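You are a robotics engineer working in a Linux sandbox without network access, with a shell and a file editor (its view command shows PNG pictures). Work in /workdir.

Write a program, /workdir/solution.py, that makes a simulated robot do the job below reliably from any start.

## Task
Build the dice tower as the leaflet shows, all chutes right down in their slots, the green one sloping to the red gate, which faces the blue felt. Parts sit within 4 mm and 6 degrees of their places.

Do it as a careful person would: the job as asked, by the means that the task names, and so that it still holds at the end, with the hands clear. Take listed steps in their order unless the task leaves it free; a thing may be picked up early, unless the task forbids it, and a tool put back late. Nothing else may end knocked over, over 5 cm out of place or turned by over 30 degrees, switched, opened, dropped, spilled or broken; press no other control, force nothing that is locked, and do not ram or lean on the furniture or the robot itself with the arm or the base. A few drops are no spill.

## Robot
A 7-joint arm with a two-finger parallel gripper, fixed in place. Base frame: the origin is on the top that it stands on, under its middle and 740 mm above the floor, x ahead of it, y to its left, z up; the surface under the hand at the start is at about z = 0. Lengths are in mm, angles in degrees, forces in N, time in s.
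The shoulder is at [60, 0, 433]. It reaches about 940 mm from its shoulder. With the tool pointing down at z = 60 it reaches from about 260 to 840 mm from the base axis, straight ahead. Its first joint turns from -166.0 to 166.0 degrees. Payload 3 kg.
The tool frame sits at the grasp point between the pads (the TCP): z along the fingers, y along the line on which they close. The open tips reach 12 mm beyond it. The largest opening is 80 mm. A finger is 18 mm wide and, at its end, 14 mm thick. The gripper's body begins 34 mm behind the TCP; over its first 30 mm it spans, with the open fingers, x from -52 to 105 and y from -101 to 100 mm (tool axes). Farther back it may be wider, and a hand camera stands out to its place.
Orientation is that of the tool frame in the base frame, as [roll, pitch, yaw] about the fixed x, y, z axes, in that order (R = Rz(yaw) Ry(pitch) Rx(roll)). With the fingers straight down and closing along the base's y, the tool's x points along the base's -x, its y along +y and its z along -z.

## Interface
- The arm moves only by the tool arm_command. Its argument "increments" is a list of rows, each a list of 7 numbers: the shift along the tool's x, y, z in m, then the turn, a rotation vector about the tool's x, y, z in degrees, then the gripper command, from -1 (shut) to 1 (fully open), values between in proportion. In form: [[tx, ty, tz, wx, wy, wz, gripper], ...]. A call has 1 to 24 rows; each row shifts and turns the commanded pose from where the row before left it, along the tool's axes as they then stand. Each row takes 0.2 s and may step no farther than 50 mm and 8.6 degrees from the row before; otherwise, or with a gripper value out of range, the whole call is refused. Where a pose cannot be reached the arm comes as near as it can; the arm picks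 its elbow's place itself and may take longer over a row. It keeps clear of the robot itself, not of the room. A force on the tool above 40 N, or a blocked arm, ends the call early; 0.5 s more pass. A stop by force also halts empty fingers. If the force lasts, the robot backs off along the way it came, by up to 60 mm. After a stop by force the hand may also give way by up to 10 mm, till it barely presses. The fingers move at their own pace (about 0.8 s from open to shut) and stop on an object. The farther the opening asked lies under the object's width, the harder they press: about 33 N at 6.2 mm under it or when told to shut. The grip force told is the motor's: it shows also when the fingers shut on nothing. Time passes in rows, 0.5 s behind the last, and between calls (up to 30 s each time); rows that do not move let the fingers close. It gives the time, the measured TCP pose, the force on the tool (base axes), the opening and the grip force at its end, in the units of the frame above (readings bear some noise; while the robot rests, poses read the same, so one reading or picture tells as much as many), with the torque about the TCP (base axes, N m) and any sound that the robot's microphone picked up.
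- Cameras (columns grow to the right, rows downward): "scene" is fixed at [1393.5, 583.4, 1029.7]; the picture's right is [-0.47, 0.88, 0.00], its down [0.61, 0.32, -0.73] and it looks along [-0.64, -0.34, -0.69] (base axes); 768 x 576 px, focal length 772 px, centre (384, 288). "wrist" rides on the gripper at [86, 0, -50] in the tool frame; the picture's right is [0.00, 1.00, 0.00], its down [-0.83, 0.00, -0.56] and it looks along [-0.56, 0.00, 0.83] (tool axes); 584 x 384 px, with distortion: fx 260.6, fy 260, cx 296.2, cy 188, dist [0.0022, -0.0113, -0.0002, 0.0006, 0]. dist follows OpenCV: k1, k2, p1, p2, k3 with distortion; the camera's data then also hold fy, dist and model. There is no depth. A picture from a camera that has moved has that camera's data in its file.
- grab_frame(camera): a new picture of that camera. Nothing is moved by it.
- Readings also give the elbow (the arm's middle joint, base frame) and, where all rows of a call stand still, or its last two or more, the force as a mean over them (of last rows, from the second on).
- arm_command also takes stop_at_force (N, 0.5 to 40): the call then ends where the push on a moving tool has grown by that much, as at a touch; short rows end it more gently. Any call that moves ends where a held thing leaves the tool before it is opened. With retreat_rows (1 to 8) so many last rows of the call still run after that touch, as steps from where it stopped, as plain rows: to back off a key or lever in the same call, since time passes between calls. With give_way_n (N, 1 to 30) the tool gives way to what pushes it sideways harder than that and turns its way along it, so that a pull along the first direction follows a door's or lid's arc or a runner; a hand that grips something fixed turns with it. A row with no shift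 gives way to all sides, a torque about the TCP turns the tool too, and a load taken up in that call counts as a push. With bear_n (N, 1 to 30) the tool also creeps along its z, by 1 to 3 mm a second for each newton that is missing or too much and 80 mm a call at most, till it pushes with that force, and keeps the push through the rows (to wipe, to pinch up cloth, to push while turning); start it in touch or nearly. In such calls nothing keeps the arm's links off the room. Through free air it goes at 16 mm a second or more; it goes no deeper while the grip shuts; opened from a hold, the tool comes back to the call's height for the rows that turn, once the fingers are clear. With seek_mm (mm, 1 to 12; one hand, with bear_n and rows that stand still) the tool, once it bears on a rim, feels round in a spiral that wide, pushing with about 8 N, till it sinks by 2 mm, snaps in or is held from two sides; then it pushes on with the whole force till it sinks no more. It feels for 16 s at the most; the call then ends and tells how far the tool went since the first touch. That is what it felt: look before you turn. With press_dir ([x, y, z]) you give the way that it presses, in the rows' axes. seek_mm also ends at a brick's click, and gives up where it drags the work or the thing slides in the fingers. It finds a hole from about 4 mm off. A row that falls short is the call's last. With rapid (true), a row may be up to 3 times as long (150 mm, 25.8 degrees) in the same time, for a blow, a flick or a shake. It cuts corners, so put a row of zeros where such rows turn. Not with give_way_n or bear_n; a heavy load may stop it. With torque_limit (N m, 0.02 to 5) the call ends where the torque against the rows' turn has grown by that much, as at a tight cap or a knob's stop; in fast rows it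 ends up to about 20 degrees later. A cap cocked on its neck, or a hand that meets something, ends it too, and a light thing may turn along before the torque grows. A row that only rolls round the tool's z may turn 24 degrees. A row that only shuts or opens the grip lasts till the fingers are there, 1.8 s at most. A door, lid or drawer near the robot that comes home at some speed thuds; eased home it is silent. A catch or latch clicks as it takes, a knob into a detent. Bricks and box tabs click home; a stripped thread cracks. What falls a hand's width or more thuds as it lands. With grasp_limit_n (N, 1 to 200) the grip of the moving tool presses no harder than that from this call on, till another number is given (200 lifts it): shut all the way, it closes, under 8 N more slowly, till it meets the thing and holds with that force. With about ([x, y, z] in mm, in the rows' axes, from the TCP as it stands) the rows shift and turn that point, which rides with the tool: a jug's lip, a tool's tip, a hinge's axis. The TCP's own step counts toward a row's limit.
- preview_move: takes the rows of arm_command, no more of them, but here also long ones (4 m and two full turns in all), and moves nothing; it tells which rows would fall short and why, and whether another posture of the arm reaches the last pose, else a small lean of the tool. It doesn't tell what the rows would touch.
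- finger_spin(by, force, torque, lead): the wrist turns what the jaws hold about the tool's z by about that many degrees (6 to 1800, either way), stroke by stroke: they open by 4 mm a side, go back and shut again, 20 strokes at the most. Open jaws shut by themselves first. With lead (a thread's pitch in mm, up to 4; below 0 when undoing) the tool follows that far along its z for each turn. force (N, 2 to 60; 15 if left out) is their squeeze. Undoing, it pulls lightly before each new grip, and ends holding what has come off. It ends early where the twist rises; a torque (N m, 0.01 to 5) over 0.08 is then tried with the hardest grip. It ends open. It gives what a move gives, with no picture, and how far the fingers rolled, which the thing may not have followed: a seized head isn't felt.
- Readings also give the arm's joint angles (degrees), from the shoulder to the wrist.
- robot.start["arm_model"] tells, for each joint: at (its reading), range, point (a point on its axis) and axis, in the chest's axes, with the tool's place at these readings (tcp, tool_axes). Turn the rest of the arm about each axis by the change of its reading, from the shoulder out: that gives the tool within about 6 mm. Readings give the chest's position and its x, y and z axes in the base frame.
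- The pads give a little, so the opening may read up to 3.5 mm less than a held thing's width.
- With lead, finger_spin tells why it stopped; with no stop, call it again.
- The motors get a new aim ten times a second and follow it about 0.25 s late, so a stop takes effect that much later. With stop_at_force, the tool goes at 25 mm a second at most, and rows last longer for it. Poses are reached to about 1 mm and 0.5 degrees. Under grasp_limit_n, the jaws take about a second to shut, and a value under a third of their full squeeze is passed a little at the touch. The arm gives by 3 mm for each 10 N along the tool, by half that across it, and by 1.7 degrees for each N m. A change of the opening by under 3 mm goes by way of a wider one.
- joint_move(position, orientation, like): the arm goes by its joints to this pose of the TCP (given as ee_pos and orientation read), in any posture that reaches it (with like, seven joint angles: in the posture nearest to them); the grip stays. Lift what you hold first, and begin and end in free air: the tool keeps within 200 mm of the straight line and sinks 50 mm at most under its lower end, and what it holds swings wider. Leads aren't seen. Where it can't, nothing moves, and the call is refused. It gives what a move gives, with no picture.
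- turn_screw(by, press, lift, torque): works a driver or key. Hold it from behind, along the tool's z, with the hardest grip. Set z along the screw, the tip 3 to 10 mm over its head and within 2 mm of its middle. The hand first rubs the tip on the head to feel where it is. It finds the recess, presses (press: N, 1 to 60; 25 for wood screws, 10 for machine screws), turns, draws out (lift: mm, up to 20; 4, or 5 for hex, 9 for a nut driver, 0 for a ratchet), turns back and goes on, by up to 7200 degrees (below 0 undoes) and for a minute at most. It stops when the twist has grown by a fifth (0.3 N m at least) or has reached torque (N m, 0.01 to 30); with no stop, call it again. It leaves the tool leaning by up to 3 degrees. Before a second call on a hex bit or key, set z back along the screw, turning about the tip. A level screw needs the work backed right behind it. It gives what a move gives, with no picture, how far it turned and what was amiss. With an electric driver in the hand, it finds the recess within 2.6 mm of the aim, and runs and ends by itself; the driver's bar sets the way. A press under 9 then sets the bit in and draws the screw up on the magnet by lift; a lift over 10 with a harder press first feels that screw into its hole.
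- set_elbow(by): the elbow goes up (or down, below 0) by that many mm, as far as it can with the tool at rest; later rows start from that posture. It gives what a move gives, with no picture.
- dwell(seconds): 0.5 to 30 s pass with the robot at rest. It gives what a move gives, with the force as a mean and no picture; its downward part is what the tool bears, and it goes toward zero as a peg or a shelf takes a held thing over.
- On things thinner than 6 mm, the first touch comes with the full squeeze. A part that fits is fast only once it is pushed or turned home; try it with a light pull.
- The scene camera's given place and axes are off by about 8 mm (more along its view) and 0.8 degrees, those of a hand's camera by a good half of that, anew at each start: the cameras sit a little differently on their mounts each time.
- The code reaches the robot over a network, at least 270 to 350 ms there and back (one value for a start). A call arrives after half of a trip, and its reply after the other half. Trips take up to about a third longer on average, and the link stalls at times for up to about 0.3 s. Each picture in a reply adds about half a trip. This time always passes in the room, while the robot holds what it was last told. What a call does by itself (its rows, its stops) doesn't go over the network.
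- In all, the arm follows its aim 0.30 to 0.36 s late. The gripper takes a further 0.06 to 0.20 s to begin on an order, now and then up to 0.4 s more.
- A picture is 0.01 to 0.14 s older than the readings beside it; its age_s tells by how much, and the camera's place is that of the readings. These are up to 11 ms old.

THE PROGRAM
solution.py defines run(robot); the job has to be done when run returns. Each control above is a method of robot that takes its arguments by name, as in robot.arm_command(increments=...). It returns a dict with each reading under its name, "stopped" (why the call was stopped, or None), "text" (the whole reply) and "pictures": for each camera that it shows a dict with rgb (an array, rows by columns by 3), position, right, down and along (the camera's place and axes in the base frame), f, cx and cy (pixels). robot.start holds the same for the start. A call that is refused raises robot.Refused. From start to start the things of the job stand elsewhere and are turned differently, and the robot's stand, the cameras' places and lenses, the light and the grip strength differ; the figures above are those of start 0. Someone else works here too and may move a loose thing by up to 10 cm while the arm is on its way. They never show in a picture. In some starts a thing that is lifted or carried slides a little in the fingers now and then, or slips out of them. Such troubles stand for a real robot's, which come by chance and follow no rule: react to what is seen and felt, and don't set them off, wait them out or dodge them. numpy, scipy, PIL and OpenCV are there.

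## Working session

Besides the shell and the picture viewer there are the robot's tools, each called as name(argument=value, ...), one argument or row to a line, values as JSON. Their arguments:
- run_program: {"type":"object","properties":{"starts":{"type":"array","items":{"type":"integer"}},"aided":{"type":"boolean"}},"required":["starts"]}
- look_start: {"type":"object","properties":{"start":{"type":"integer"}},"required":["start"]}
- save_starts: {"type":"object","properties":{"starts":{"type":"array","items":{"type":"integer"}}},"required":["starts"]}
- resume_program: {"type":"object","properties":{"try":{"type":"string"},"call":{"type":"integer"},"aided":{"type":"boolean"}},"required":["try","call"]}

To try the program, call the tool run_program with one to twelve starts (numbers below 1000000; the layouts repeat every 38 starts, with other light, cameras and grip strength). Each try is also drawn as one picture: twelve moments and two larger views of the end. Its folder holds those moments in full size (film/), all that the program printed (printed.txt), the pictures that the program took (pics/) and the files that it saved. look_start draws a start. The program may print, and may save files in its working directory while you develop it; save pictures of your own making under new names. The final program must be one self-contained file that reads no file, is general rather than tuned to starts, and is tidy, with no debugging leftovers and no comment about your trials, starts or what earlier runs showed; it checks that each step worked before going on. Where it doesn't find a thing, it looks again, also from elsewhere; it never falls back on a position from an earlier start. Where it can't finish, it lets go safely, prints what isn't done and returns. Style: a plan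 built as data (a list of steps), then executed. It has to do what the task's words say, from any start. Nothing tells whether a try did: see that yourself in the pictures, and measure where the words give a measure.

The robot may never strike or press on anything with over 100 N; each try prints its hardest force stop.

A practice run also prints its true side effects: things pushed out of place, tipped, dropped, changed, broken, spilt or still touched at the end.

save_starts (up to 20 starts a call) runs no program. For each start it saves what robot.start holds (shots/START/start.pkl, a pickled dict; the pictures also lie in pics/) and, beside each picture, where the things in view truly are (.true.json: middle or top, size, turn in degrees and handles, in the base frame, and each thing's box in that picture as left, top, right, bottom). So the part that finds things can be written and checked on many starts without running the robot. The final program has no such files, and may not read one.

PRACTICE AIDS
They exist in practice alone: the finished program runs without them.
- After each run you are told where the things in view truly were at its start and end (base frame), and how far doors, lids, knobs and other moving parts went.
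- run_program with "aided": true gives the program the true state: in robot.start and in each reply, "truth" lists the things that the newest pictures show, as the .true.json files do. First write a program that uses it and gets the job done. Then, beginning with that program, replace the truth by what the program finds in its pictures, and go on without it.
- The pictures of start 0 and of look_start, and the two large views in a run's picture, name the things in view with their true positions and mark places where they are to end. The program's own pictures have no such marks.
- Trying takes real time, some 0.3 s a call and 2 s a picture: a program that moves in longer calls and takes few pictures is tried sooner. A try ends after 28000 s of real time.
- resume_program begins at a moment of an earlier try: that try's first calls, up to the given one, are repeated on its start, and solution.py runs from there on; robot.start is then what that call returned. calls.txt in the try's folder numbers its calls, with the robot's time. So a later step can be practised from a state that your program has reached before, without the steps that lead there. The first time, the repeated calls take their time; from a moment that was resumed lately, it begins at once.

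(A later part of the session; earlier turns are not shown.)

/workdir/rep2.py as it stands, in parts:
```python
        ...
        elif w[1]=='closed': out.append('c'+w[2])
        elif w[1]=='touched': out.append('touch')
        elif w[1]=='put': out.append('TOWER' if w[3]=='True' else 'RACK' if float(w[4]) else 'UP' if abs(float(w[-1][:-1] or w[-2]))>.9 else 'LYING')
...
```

```bash
cd /workdir && cat src/i_handle.py
```

```text
# ------------------------------------------------------------------------------ handling parts


class Handler(Room):
    """Takes parts and sets them down."""

    def __init__(self, robot):
        super().__init__(robot)
        self.way_out = []
        self.tried = []         # the grips taken so far, each with the part's name
        self.slots = {}         # the rack slots that plates were taken from
        self.astray = {}        # the parts that do not stand ready, each with the place where it was last seen

    def leave(self):
        """Backs out of a narrow place the way that the hand came."""
        way, self.way_out = self.way_out, []
        if way:
            self.hand.move(*way, mm=8)

    def site(self, fitting):
        return self.tower if fitting.in_tower else np.eye(4)

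    def paths(self, fitting, grip, site=None):
        """For each seat, the tool's path from free air to where it lets go."""
        site = self.site(fitting) if site is None else site
        return [[site @ shift(*offset) @ seat @ grip for offset in fitting.approach]
                + [site @ seat @ up(fitting.let_go) @ grip] for seat in fitting.seats]

    def placings(self, part, fitting, grip, width):
        """For each seat that a grip can serve: its index, and the postures before it as usable_postures gives them."""
        if fitting.grips:
            boxes, fingers = self.boxes([part.name, *self.built]), finger_balls(14)
        else:
            boxes, fingers = self.boxes([part.name]), NO_LOAD
        for index, path in enumerate(self.paths(fitting, grip)):
            if room_at(path, boxes, fingers) < 0:
                continue
            if not fitting.grips:
                path.append(path[-1] @ up(-HOVER))
                if not all(self.is_clear(finger_points(width + 2, leg) + 2.7 * Z, part.name) for leg in zip(path, path[1:])):
                    continue
            yield index, *usable_postures(path, boxes, fingers, step=5.0)

    def bring(self, part, fitting):
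        """Carries the held part to the handiest seat's approach; returns that seat's index."""
        hand = self.hand
        options = [(worth(ease) - strain - np.linalg.norm(q - hand.q) / 900, index, q)
                   for index, *ways in self.placings(part, fitting, inv(part.pose), hand.opening)
                   for q, ease, strain in zip(*ways)]
        if not options:
            raise OutOfReach(f"the place for the {part.name} is out of reach")
        _, index, q = max(options, key=lambda option: option[0])
        self.go(q)
        return index

    # ---- taking

    def approaches(self, part, pose, grip):
        """The postures from which a grip can be taken on a part at a pose, as usable_postures gives them."""
        path, opening = [pose @ grip.hover, pose @ grip.pose], jaws_for(grip)
        boxes, is_astray = self.boxes([part.name]), part.name in self.astray
        fingers = finger_balls(opening)[4 if is_astray else 2:]
        if room_at(path, boxes, fingers) < 0 or not self.is_clear(finger_points(opening + 1, path) + 2.7 * Z, part.name):
            return np.zeros((0, 7)), np.zeros(0), np.zeros(0)
        return usable_postures(path + [up(HOVER) @ path[1]] * is_astray, boxes, fingers)

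    def choose_grip(self, part, grips, fitting):
        """The grip, and the posture before it, that suit both picking and placing and keep the carry short; or None."""
        best, choice = -np.inf, None
        for grip in grips:
            cost = grip.cost + 0.2 * sum(name == part.name and sum(gap(pose, grip.pose)) < 14 for name, pose in self.tried)
            if worth(1.0) - cost < best:
                continue
            picks, pick_ease, pick_strain = self.approaches(part, part.pose, grip)
            if not len(picks) or worth(pick_ease.max()) - cost < best:
                continue
            for _, places, place_ease, place_strain in self.placings(part, fitting, grip.pose, grip.width):
                value = (worth(np.minimum(pick_ease[:, None], place_ease)) - cost - (pick_strain[:, None] + place_strain) / 2
                         - np.linalg.norm(picks[:, None] - places, axis=2) / 900
                         - np.linalg.norm(picks - self.hand.q, axis=1)[:, None] / 4000).max(1, initial=-np.inf)
                if value.max() > best:
                    best, choice = value.max(), (grip, picks[value.argmax()])
                if best > worth(pick_ease.max()) - cost - 0.15:
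                    break
        trace("grip", part.name, choice and untwist(choice[0].pose @ DOWN), choice and choice[0].width, best, choice and choice[1])
        return choice

    def take(self, part, grip, q, pictures):
        """Grips a part and lifts it; a last picture on the way refines what the given ones have shown."""
        hand = self.hand
        self.tried.append((part.name, grip.pose))
        self.go(q)
        hand.set_jaws(jaws_for(grip))
        pictures = [*pictures, self.picture()]
        doubt = [0.5] * 6 if part.name in self.astray else (0.7, 0.7, 0.1, 0.2, 0.1, 0.5)
        if not (self.measure(part.name, pictures[-1:], doubt, 0.4) and self.measure(part.name, pictures, doubt, 0.4)):
            raise Trouble(f"the {part.name} has moved")
        hover, at = part.pose @ grip.hover, part.pose @ grip.pose
        self.way_out = [hover]
        hand.move(between(hover, at, 0.42), mm=10)
        if not hand.feel(at, force=5, mm=1.5 if part.name in self.astray else 3):
            hand.settle()
        elif hand.pose[2, 3] < at[2, 3] + 3.5:
            trace("touched", (hand.pose - at)[:3, 3])
            hand.move(up(0.5) @ hand.aim)
        else:
            raise Trouble(f"the fingers met something at the {part.name}")
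        if grip.width > 20:
            hand.shut_gently()
        else:
            hand.set_jaws(0)
        trace("closed", hand.opening)
        if abs(hand.opening - grip.width) > 2.5 + grip.width / 30:
            hand.set_jaws(jaws_for(grip))
            raise Trouble(f"the fingers missed the {part.name}")
        slip = untwist(inv(self.picture().tool) @ at)
        trace("in hand", slip)
        if part.name in self.racked:
            self.racked.remove(part.name)
            self.slots[part.name] = part.pose
        part.pose, part.held = twist(slip * [1, 0, 1, 0, 1, 0]) @ inv(grip.pose), True
        self.way_out = [up(HOVER + 10) @ hand.aim]
        if hand.feel(up(22) @ hand.aim, force=15, mm=4):
            raise Trouble(f"the {part.name} is stuck")
        self.leave()
        self.check_hold(part, self.picture())

    def check_hold(self, part, picture):
        """Makes sure that a part is still held, and measures how it lies in the fingers unless it is seen edge-on."""
        if self.hand.opening < 2:
            raise Trouble(f"the {part.name} has slipped out")
        tool = inv(part.pose)
        if self.hand.opening < 8 or self.measure(part.name, [picture], (1, 1, 1, 0.5, 0.5, 0.5), 0.6, tool[:3, 3]):
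            return
        sagged = [shift(*picture.tool[2, :3] * -sag) @ part.pose for sag in range(-12, 22, 4)]
        doubt = np.r_[1.5, 1.5, 1.5, 1 + 2 * np.abs(tool[:3, 1])]
        pose, quality = best_fit([picture], part, sagged, [], [doubt], tool[:3, 3])
        if quality > 0.53:
            part.pose = pose

    # ---- setting down

    def hand_error(self, part, picture):
        """How far the held part is from where the hand was told to have it."""
        return apply(picture.tool, part.pose[:3, 3]) - apply(self.hand.aim, part.pose[:3, 3])

    def feel_in(self, part, fitting, place, error):
        """Slides the held part into its place; where it catches, backs off and tries again a little to the side.

        It may hang lower in the fingers than it was taken: a stop well inside the mouth counts as the seat,
        and beside an upright slot a touch on the ledge tells a catch from a seat that is met very early.
        """
        hand = self.hand

        def tool(offset, height):
            return shift(*-error) @ place @ shift(*offset) @ up(height) @ inv(part.pose)

        def height_now():
            return (inv(place) @ hand.pose @ part.pose)[2, 3]

        centre = offset = np.zeros(3)
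        has_ledge = part.shape is not CROWN and place[2, 2] > 0.9
        lowest, tries, way = np.inf, iter(()), [tool(offset, height_now() - 1.5)]
        while True:
            hand.feel(*way, tool(offset, fitting.let_go or -6), force=fitting.force)
            height = height_now()
            trace("feel", bool(hand.stopped), offset[:2], height, untwist(inv(place) @ hand.pose @ part.pose))
            if height < -4:
                raise Trouble(f"there is nothing under the {part.name}")
            if height < fitting.mouth - 3:
                return
            if has_ledge:
                beside, has_ledge = Y * np.copysign(8, (place - self.tower)[:3, 3] @ place[:3, 1]), False
                hand.move(tool(offset, height + 25), tool(beside, height + 25), mm=6)
                hand.feel(tool(beside, fitting.mouth - 5), force=fitting.force, mm=2)
                sag = height_now() - fitting.mouth
                trace("ledge", sag)
                part.pose = part.pose @ up(-sag)
                if height - sag < fitting.mouth - 3:
                    way = [tool(beside, fitting.mouth + 4), tool(offset, fitting.mouth + 4)]
                    continue
                height -= sag
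                way = [tool(beside, height + 4)]
            else:
                way = [tool(offset, height + 4)]
            if height < lowest - 4:
                lowest, centre, tries = height, offset, iter(fitting.play[int(height < fitting.mouth + 12)])
            step = next(tries, None)
            if step is None:
                raise Catch(f"the {part.name} does not go in")
            offset = centre + step
            way.append(tool(offset, height + 4))

    def release(self, part, place, way_out):
        self.hand.set_jaws(self.hand.opening + 10)
        part.pose, part.held = place, False
        self.way_out = [way_out]

    def laid(self, part, spot, yaw, stance, margin):
        """The pose of a part that rests with its middle over a spot, and points just over the ground under and round it."""
        half = np.abs(stance[:3, :3]) @ part.shape.half
        ground = shift(*spot[:2], self.ground(spot)) @ rz(yaw)
        area = apply(ground, grid(*(span(size + margin, int(size / 2) + 8) for size in half[:2]), 2))
        return ground @ up(half[2]) @ stance @ shift(*-part.shape.middle), area

    def free_places(self, part, stances):
        """Poses in which a part would rest on a clear and level spot, the handiest first; each with its stance's index."""
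        table, boxes = self.table_frame(), self.boxes([part.name, *TRAYS]) + STAND
        length = apply(inv(table), self.things[TRAYS[1]].pose[:3, 3])[0]
        spots = [apply(self.things[tray].pose, (x, y, 0)) for tray, x, y in RACK_TOPS]
        spots += list(apply(table, grid(np.arange(-90, length + 91, 45), np.arange(-90, 181, 45), 0)))
        for spot in sorted(spots, key=lambda spot: abs(np.hypot(*(spot - SHOULDER)[:2]) - 470)):
            if any(self.ground(beside) != self.ground(spot) for beside in spot + grid((-15, 15), (-15, 15), 0)):
                continue
            for (index, stance), turn in itertools.product(enumerate(stances), range(0, 360, 45)):
                pose, area = self.laid(part, spot, heading(SHOULDER - spot) + turn, stance, 12)
                if (apply(inv(table), area)[:, 1].min() > -130 and self.is_clear(area, part.name)
                        and box_clearance(np.pad(area, ((0, 0), (0, 1)))[None], boxes)[0] > 0):
                    yield index, pose

    def resting(self, part, stances, next_grips=None):
        """A fitting for free places; given a list of next grips for each stance, those where one is easy to take."""
        seats = (pose for index, pose in self.free_places(part, stances) if next_grips is None
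                 or any(self.approaches(part, pose, grip)[1].max(initial=0) > 0.4 for grip in next_grips[index]))
        return Fitting(part.name, list(itertools.islice(seats, 40)), (), [Z * HOVER, Z * 14], 3)

    def parking(self, part):
        """A fitting for the empty slots that a plate can stand in."""
        slots = [slot for name, slot in self.slots.items() if RACKS[name][:2] == RACKS.get(part.name, ())[:2]]
        if part.shape is SIDE_WALL:
            slots += [self.tower @ rz(side) @ shift(0, WALL_OFFSET) for side in (0, 90, 180, 270)]
        seats = [slot @ rz(turn) for slot in slots for turn in (0, 180)
                 if all(gap(slot, self.things[name].pose)[0] > 10 for name in self.built)]
        depth = 17.6 if part.name in SIDE_WALLS + END_WALLS else 9.6
        return Fitting(part.name, seats, (), [Z * (depth + 38), Z * (depth + 8)], 4, False, depth, WALL_PLAY)

    def berths(self, part):
        """Fittings for the places where a part may be set down, the best first.

        If it cannot be stood up, it is laid down so that it can be from there; at last it is laid down anyhow.
        """
        fitting, upright = FITTINGS[part.name], [self.parking(part)]
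        if part.name not in SIDE_WALLS + END_WALLS:
            upright.append(self.resting(part, [np.eye(4)], [fitting.grips[:8]]))
        elif part.name in self.astray:
            upright.append(fitting._replace(grips=(), let_go=0.0))
        yield from upright
        righting = [[grip for grip in any_grips(part.shape, stance) if grip.pose[2, 2] < -0.45 and any(
            ease.max(initial=0) > 0.3 for berth in upright for _, _, ease, _ in self.placings(part, berth, grip.pose, grip.width))]
            for stance in lying(part.shape)]
        yield self.resting(part, lying(part.shape), righting)
        yield self.resting(part, stances_of(part.shape))

    def set_down(self, part, berth):
        """Sets the held part down at the handiest seat of a berth."""
        hand = self.hand
        index = self.bring(part, berth)
        self.check_hold(part, self.picture())
        path, place = self.paths(berth, inv(part.pose))[index], self.site(berth) @ berth.seats[index]
        trace("put down", berth.in_tower, berth.mouth, place[:3, 3], place[2, :3])
        self.way_out = path[-3::-1]
        if hand.feel(*path[:-1], force=5, mm=2.5):
            hand.move(up(4) @ hand.aim)
        if berth.mouth:
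            self.feel_in(part, berth, place, self.hand_error(part, self.picture()))
        elif not hand.feel(up(-10) @ path[-1], force=berth.force, mm=0.8):
            raise Trouble(f"there is nothing under the {part.name}")
        self.release(part, place, hand.aim @ up(-HOVER))
        self.astray[part.name] = apply(place, part.shape.middle)
        if place[2, 2] > 0.9:
            del self.astray[part.name]
        if berth.in_tower:
            self.built.append(part.name)

    def put_down(self, part, berths):
        """Sets the held part down at the first of some berths where that works."""
        for berth in berths:
            with contextlib.suppress(OutOfReach, Catch):
                self.set_down(part, berth)
            self.leave()
            if not part.held:
                return
        raise OutOfReach(f"there is nowhere to put the {part.name}")

    # ---- getting back a part that is astray

    def drags(self, part, stance):
        """The poses to which a part could slide, sinking into a stance where there is room; each with how handy it is."""
        yaw, boxes = heading((part.pose @ inv(stance))[:3, 0]), self.boxes([part.name]) + [COLUMN]
        for turn in range(0, 360, 15):
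            pose = part.pose
            for length in range(10, 161, 10):
                pose = shift(*10 * rz(turn)[:3, 0]) @ pose
                if not self.is_clear(apply(pose, part.shape.points) + 2.7 * Z, part.name):
                    break
                spot = apply(pose, part.shape.middle)
                flat, area = self.laid(part, spot, yaw, stance, 22)
                if self.is_clear(apply(flat, part.shape.points) + 2 * Z, part.name):
                    pose = flat
                headroom = box_clearance(np.r_[spot[:2], 170, 0][None, None], boxes)[0]
                yield (0.3 * ramp(headroom, 0, 140) - 2 * self.solid(area, [part.name]).mean() - self.carrying_risk(spot) / 10
                       - 0.5 * ramp(abs(np.hypot(*(spot - SHOULDER)[:2]) - 470), 80, 400) - abs(length - 40) / 1200), pose

    def choose_drag(self, part):
        """Where to draw a part to, with the tool's path for that and its first posture. Spots that offer a grip come first."""
        stance = max(stances_of(part.shape), key=lambda stance: stance[2, :3] @ part.pose[2, :3])
        grips, points = any_grips(part.shape, stance)[::3], apply(part.pose, part.shape.points)
        goals = [pose for _, pose in sorted(self.drags(part, stance), key=lambda option: -option[0])[:80:2]]
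        goals.sort(key=lambda pose: not any(self.approaches(part, pose, grip)[1].max(initial=0) > 0.3 for grip in grips))
        middle = apply(part.pose, part.shape.middle)
        rise = up(points[:, 2].max() - middle[2] + 30)
        for goal, share, tilt in itertools.product(goals[:8], (0, 0.6), (0, 20, 38, 52)):
            way = apply(goal, part.shape.middle) - middle
            touch = middle + share * (points[(points @ way).argmax()] - middle)
            turns = [rz(yaw) @ ry(side * tilt) @ DOWN for yaw in range(0, 360, 20) for side in (1, -1)[:1 + bool(tilt)]]
            starts = [shift(*touch) @ turn @ shift(*-fingertip(turn)) for turn in turns]
            paths = [[rise @ start, start, shift(*way) @ start] for start in starts]
            _, index, q = best_posture(paths, self.boxes([part.name]), self.hand.q, finger_balls(0)[4:], 8.0)
            if q is not None:
                trace("drag", middle, way, tilt, share)
                return goal, paths[index], q
        raise OutOfReach(f"there is no grip on the {part.name} as it lies")

    def drag(self, part):
        """Draws a part that cannot be gripped to a handier spot, with the shut fingertips pressing on it."""
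        hand = self.hand
        goal, (over, start, end), q = self.choose_drag(part)
        hand.set_jaws(0)
        self.go(q)
        self.way_out = [over]
        if hand.feel(up(-20) @ start, force=3, mm=2):
            hand.wipe((end - start)[:3, 3] * [1, 1, 0], force=5)
            part.pose, self.way_out = goal, [over @ inv(start) @ hand.aim]
        self.leave()

    def rescue(self, part):
        """Finds a part that is astray and handles it once, so that it stands ready or is a step nearer to that."""
        berths, fitting = self.berths(part), FITTINGS[part.name]
        if not part.held:
            pictures = self.seek(part, self.astray[part.name])
            if part.pose[2, 2] > np.cos(np.radians(2.5)) and self.choose_grip(part, fitting.grips, fitting):
                del self.astray[part.name]
                return
            grips = [grip for grip in any_grips(part.shape, part.pose) if len(self.approaches(part, part.pose, grip)[0])]
            for berth in berths if grips else ():
                choice = self.choose_grip(part, grips, berth)
                if choice:
                    break
            else:
                self.drag(part)
                return
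            berths = itertools.chain([berth], berths)
            self.take(part, *choice, pictures)
        self.put_down(part, berths)
```

```bash
cd /workdir && cat src/j_build.py src/k_plan.py
```

```text
# ---------------------------------------------------------------------------------- building

RIM_GRIPS = [(shift(x, y, 26) @ rz(yaw + turn) @ DOWN, x / 600)
             for x, y, yaw in ((15, 47, 0), (15, -47, 0), (60, 47, 0), (60, -47, 0), (102, 0, 90)) for turn in (0, 180)]
# Moves of the base with their costs; those that leave it within 45 mm and 27 degrees of its place come first.
BASE_MOVES = sorted(((np.hypot(x, y) / 500 + abs(turn) / 300 + 0.15 * (np.hypot(x, y) > 45 or abs(turn) > 27),
                      shift(x, y) @ rz(turn))
                     for x, y, turn in grid(span(60, 7), span(60, 7), (0, 13, -13, 26, -26, 40, -40, 55, -55, 70, -70))),
                    key=lambda option: option[0])


class Builder(Handler):
    """Puts the parts into the tower."""

    # ---- making room

    def reach_of(self, fittings, base):
        """How easily the arm gets to the hardest of some parts' places, with the base at a pose."""
        boxes, least = self.boxes(["base", *self.built, *(fitting.part for fitting in fittings)]), 1.0
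        for fitting in fittings:
            best = 0.0
            for path in self.paths(fitting, fitting.grips[0].pose, base @ TOWER):
                if best < least:
                    best = usable_postures([path[0], path[-1]], boxes, finger_balls(14), 8.0)[1].max(initial=best)
            least = min(least, best)
        return least

    def base_fits(self, target):
        """Whether the base can slide to a pose without touching anything or nearing the table's front edge."""
        base, table = self.things["base"].pose, inv(self.table_frame())
        rim = np.array([apply(between(base, target, share), border(105, 50, 8, 9).tolist() + grid(
            (-105, 105), (-50, 50), 8).tolist()) for share in np.linspace(0, 1, 7)])
        room = box_clearance(np.pad(rim, ((0, 0), (0, 0), (0, 1))), self.boxes(["base", *self.built]) + STAND)
        return room.min() >= min(room[0], 12) and (table @ target)[1, 3] >= min((table @ base)[1, 3] - 5, -40)

    def base_grip(self, target):
        """A grip on the rim of the base's felt tray that can slide it to a pose: the tool's path and first posture."""
        base, best, choice = self.things["base"].pose, -np.inf, None
        for grip, cost in RIM_GRIPS:
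            slide = [between(base, target, share) @ grip for share in np.linspace(0, 1, 4)]
            path = [up(50) @ slide[0], *slide, up(50) @ slide[-1]]
            value, _, q = best_posture([path], self.boxes(["base", *self.built]), self.hand.q, finger_balls(24), 8.0)
            if value - cost > best and rate(q[None], path[:2], self.boxes(["base"]), finger_balls(24))[0] > 0:
                best, choice = value - cost, (grip, q)
        return choice

    def slide_base(self, target, grip, q):
        """Takes the base by its rim and slides it on the table."""
        hand, base = self.hand, self.things["base"]
        self.go(q)
        hand.set_jaws(24)
        if not self.confirm_base(self.picture()):
            self.locate("base")
            raise Trouble("the base has moved")
        self.way_out = [up(50) @ base.pose @ grip]
        hand.move(up(25) @ base.pose @ grip, mm=10)
        if hand.feel(base.pose @ grip, force=8, mm=3):
            raise Trouble("the fingers met something at the base")
        hand.set_jaws(0)
        trace("closed on rim", hand.opening)
        if abs(hand.opening - 5.5) < 2.5:
            hand.feel(*(between(base.pose, target, share) @ grip for share in np.linspace(0, 1, 6)[1:]), force=20, mm=3)
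            self.set_pose("base", level(hand.aim @ inv(grip)))
        hand.set_jaws(24)
        self.way_out = [up(50) @ hand.aim]
        self.leave()
        if not self.measure("base", [self.picture()], (3, 3, 0, 0, 0, 2), 0.5):
            self.locate("base")

    def make_room(self, fittings):
        """Turns and shifts the base, as little as will do, if the arm cannot get at the places of these parts."""
        for _ in range(3):
            base = self.things["base"].pose
            now = self.reach_of(fittings, base)
            trace("reach", now)
            if now > 0.4:
                return
            best, choice = now + 0.1, None
            for cost, move in BASE_MOVES:
                if 0.7 - cost < best:
                    break
                if self.base_fits(base @ move):
                    ease = self.reach_of(fittings, base @ move)
                    grip = self.base_grip(base @ move) if min(ease, 0.7) - cost > best else None
                    if grip:
                        best, choice = min(ease, 0.7) - cost, (base @ move, *grip)
            if choice is None:
                break
            trace("slide base", untwist(inv(base) @ choice[0]), best)
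            self.slide_base(*choice)
        if self.reach_of(fittings, self.things["base"].pose) <= 0:
            raise Trouble("the arm cannot get at the tower")

    # ---- picking

    def view_plate(self, part):
        """Measures a plate where it stands, and which way round; returns the picture if it is there."""
        height = part.shape.middle[2] * 2
        yaw = heading(part.pose[:3, 0])
        picture = self.look(apply(part.pose, (0, 0, height * 0.62)),
                            [yaw + turn for turn in (55, 125, -55, -125, 80, -100, 100, -80)],
                            (42, 52), (190, 230) if height > 100 else (140, 180), part)
        poses = [part.pose @ rz(turn) for turn in (0, 180)[:1 + (part.shape is SIDE_WALL)]]
        pose, quality = best_fit([picture], part, poses, self.known([part.name]), [(4, 3, 0.1, 0.2, 0.1, 1.2)])
        if quality < 0.45:
            return None
        part.pose = pose
        return picture

    def view_crown(self, crown):
        centre = apply(crown.pose, crown.shape.middle)
        picture = self.look(centre, outward(centre, 0, 40, -40, 80, -80, 120, -120, 180), (70, 58, 45), (160, 200, 260), crown)
        return picture if self.measure("crown", [picture], (2.5, 2.5, 0.3, 0, 0, 2), 0.45) else None

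    def find(self, part):
        """Returns a close picture of a part where it waits, or None; looks further round if it has been moved."""
        if part.shape is not CROWN:
            picture = self.view_plate(part)
            if picture is None and part.name in self.racked:
                self.locate(RACKS[part.name][0])
                picture = self.view_plate(part)
            return picture
        picture = self.view_crown(part) if part.pose is not None else None
        for name in ("crown", "wall tray", "base", "chute tray"):
            pose = self.things[name].pose
            if picture is None and pose is not None and self.spot_crown(self.overview(pose[:3, 3]), pose[:3, 3], 300):
                picture = self.view_crown(part)
        return picture

    def pick(self, part, fitting):
        """Takes a part from where it stands ready; if it is not there or cannot be taken, it counts as astray."""
        picture = None
        with contextlib.suppress(OutOfReach):
            picture = self.find(part)
        choice = picture and self.choose_grip(part, fitting.grips, fitting)
        if choice:
            self.take(part, *choice, [picture])
            return
        self.astray[part.name] = (self.tower if part.pose is None else part.pose)[:3, 3]
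        self.make_room([fitting])
        raise Trouble(f"the {part.name} does not stand ready")

    # ---- placing

    def aim_at(self, part, fitting, seat, picture):
        """Where a picture from the hand shows the seat to be, or None if the tower has moved."""
        self.check_hold(part, picture)
        seen = self.confirm_base(picture)
        place = self.tower @ seat
        offsets = []
        for name in fitting.guides:
            wall = self.things[name]
            seen |= self.measure(name, [picture], (0.4, 0.4, 0.1, 0.8, 0.2, 0.5), 0.55, (0, 0, TAB))
            offsets.append(apply(wall.pose, Z * (seat @ shift(*part.shape.middle))[2, 3]))
            trace("wall", name, untwist(inv(self.tower) @ wall.pose)[[0, 1, 5]], apply(inv(self.tower), offsets[-1]))
        if not seen:
            return None
        if offsets:
            middle = apply(inv(self.tower), np.mean(offsets[:2], 0))
            if len(offsets) > 2:
                middle[0] = apply(inv(self.tower), np.mean(offsets[2:], 0))[0]
            place = self.tower @ shift(*middle[:2]) @ seat
        return place

    def carry(self, part, fitting):
        """Brings the held part to the mouth of its seat; returns the seat and the hand's error there."""
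        hand = self.hand
        for _ in range(3):
            seat = fitting.seats[self.bring(part, fitting)]
            place = self.aim_at(part, fitting, seat, self.picture())
            if place is not None:
                way = [shift(*self.tower[:3, :3] @ offset) @ place @ inv(part.pose) for offset in fitting.approach]
                self.way_out = way[1::-1]
                if hand.feel(way[1], force=5, mm=4):
                    raise Trouble(f"the {part.name} met something on its way")
                if hand.feel(way[2], force=5, mm=2.5):
                    hand.move(shift(*4 * place[:3, 2]) @ hand.aim)
                hand.rest()
                picture = self.picture()
                place = self.aim_at(part, fitting, seat, picture)
                if place is not None:
                    return place, self.hand_error(part, picture)
                self.leave()
            self.locate("base")
        raise Trouble("the base does not stay in its place")

    def press(self, part, fitting, turn, along):
        """Presses on a plate's top edge, so far from its middle, with the shut fingertips; tells how high it stands."""
        hand = self.hand
        grip = part.pose @ frame(turn, part.shape.middle * 2 + along * X - turn @ fingertip(turn)) @ frame(turn.T)
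        over = [grip @ up(height) @ frame(turn) for height in (22, 6, -6, 50)]
        rise = (inv(part.pose) @ over[0])[2, 3] - (inv(part.pose) @ hand.aim)[2, 3]
        hand.move(shift(*rise * part.pose[:3, 2]) @ hand.aim, over[0], mm=6)
        self.way_out = over[3:]
        hand.set_jaws(0)
        if not hand.feel(over[1], force=fitting.force, mm=2.5):
            hand.feel(over[2], force=fitting.force)
        trace("press", along, (inv(grip) @ hand.pose)[2, 3])
        return (inv(grip) @ hand.pose)[2, 3]

    def press_home(self, part, fitting):
        """Presses a plate down till the depth of the touch shows that it is home; if it is cocked, on either end."""
        if abs((inv(part.pose) @ self.hand.aim)[1, 1]) < 0.9:
            paths = [[part.pose @ up(height) @ grip.pose for height in (75, 35)] for grip in fitting.grips]
            _, _, q = best_posture(paths, self.boxes([part.name]), self.hand.q, NO_LOAD)
            if q is not None:
                self.go(q)
        turn = (inv(part.pose) @ self.hand.aim)[:3, :3]
        height = self.press(part, fitting, turn, 0)
        if height > 3:
            for along in (14, -14, 14, 0):
                height = self.press(part, fitting, turn, along)
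        if height < -4:
            self.built.remove(part.name)
            self.astray[part.name], part.pose = part.pose[:3, 3], None
            raise Trouble(f"the {part.name} is gone from its place")
        if height > 3:
            raise Trouble(f"the {part.name} is not home")
        self.leave()
        self.measure(part.name, [self.picture()], (0.5, 0.5, 1, 1, 0.5, 0.5), 0.4)

    def check_crown(self, crown):
        """Sees that the crown sits right down on the walls."""
        self.leave()
        seat = crown.pose
        seen = self.measure(crown.name, [self.picture()], (1, 1, 4, 2, 2, 1), 0.4)
        distance, angle = gap(seat, crown.pose)
        trace("crown", seen, distance, angle)
        if not seen or distance > 4 or angle > 4:
            self.built.remove(crown.name)
            self.astray[crown.name] = seat[:3, 3]
            raise Trouble("the crown does not sit")

    def install(self, name):
        part, fitting = self.things[name], FITTINGS[name]
        for _ in range(3):
            if name in self.astray:
                self.rescue(part)
        if name in self.astray:
            raise Trouble(f"the {name} cannot be stood up")
        if name not in self.built:
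            if not part.held:
                self.pick(part, fitting)
            place, error = self.carry(part, fitting)
            self.feel_in(part, fitting, place, error)
            self.release(part, place, shift(*75 * place[:3, 2]) @ self.hand.aim)
            self.built.append(name)
        if part.shape is CROWN:
            self.check_crown(part)
        else:
            self.press_home(part, fitting)

    # ---- when something has gone wrong

    def recover(self, afresh):
        """Gets the hand into free air and notes a lost part; for a fresh start, a held one is set down."""
        self.hand.rest()
        part = self.in_hand()
        if part and self.hand.opening < 2:
            self.astray[part.name] = apply(self.hand.pose @ part.pose, part.shape.middle)
            part.pose, part.held = None, False
        self.leave()
        if afresh and self.in_hand():
            self.put_down(part, self.berths(part))

    def stand_down(self):
        """Leaves the hand empty and clear of the work."""
        hand = self.hand
        try:
            self.recover(afresh=True)
        except Trouble:
            if self.in_hand():
                hand.feel(up(-hand.aim[2, 3]) @ hand.aim, force=4, mm=3)
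                hand.set_jaws(hand.opening + 20)
        hand.move(up(60) @ hand.aim)


# ------------------------------------------------------------------------------------ the plan

Step = namedtuple("Step", "title action arguments")

ATTEMPTS = 7
CHUTES = [FITTINGS[name] for name in ("green chute", "first yellow chute", "second yellow chute")]

PLAN = [
    Step("find the kit", Builder.survey, ()),
    Step("measure the camera's mount", Builder.calibrate_camera, ()),
    Step("set the base to hand", Builder.make_room, (CHUTES,)),
    Step("stand the first side wall", Builder.install, ("first side wall",)),
    Step("stand the second side wall", Builder.install, ("second side wall",)),
    Step("keep the base to hand", Builder.make_room, (CHUTES,)),
    Step("slide in the green chute", Builder.install, ("green chute",)),
    Step("slide in the middle chute", Builder.install, ("first yellow chute",)),
    Step("slide in the top chute", Builder.install, ("second yellow chute",)),
    Step("stand the red gate wall", Builder.install, ("red wall",)),
    Step("stand the blue wall", Builder.install, ("blue wall",)),
    Step("put on the crown", Builder.install, ("crown",)),
]


def carry_out(builder, step):
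    """Tries a step till it works, a few times at the most; tells whether it did."""
    for attempt in range(ATTEMPTS):
        try:
            if attempt:
                builder.recover(afresh=attempt % 2 == 0)
            step.action(builder, *step.arguments)
            return True
        except Trouble as trouble:
            print(f"Trying to {step.title}: {trouble}.")
    return False


def run(robot):
    builder = Builder(robot)
    for index, step in enumerate(PLAN):
        if not carry_out(builder, step):
            carry_out(builder, Step("stand down", Builder.stand_down, ()))
            print("Not done: " + ", ".join(left.title for left in PLAN[index:]) + ".")
            return
    print("The dice tower is built.")
```

```bash
cd /workdir && cp -r src src_v9 && sed -i 's/> 2700/> 4200/' dev_tail.py && sed -i "s/        elif w\[1\]=='touched': out.append('touch')/        elif w[1]=='touched': out.append('touch')\n        elif w[1]=='drag': out.append('DRAG')/" rep2.py && DROP=2 python3 dev.py
```

```text
(no output)
```

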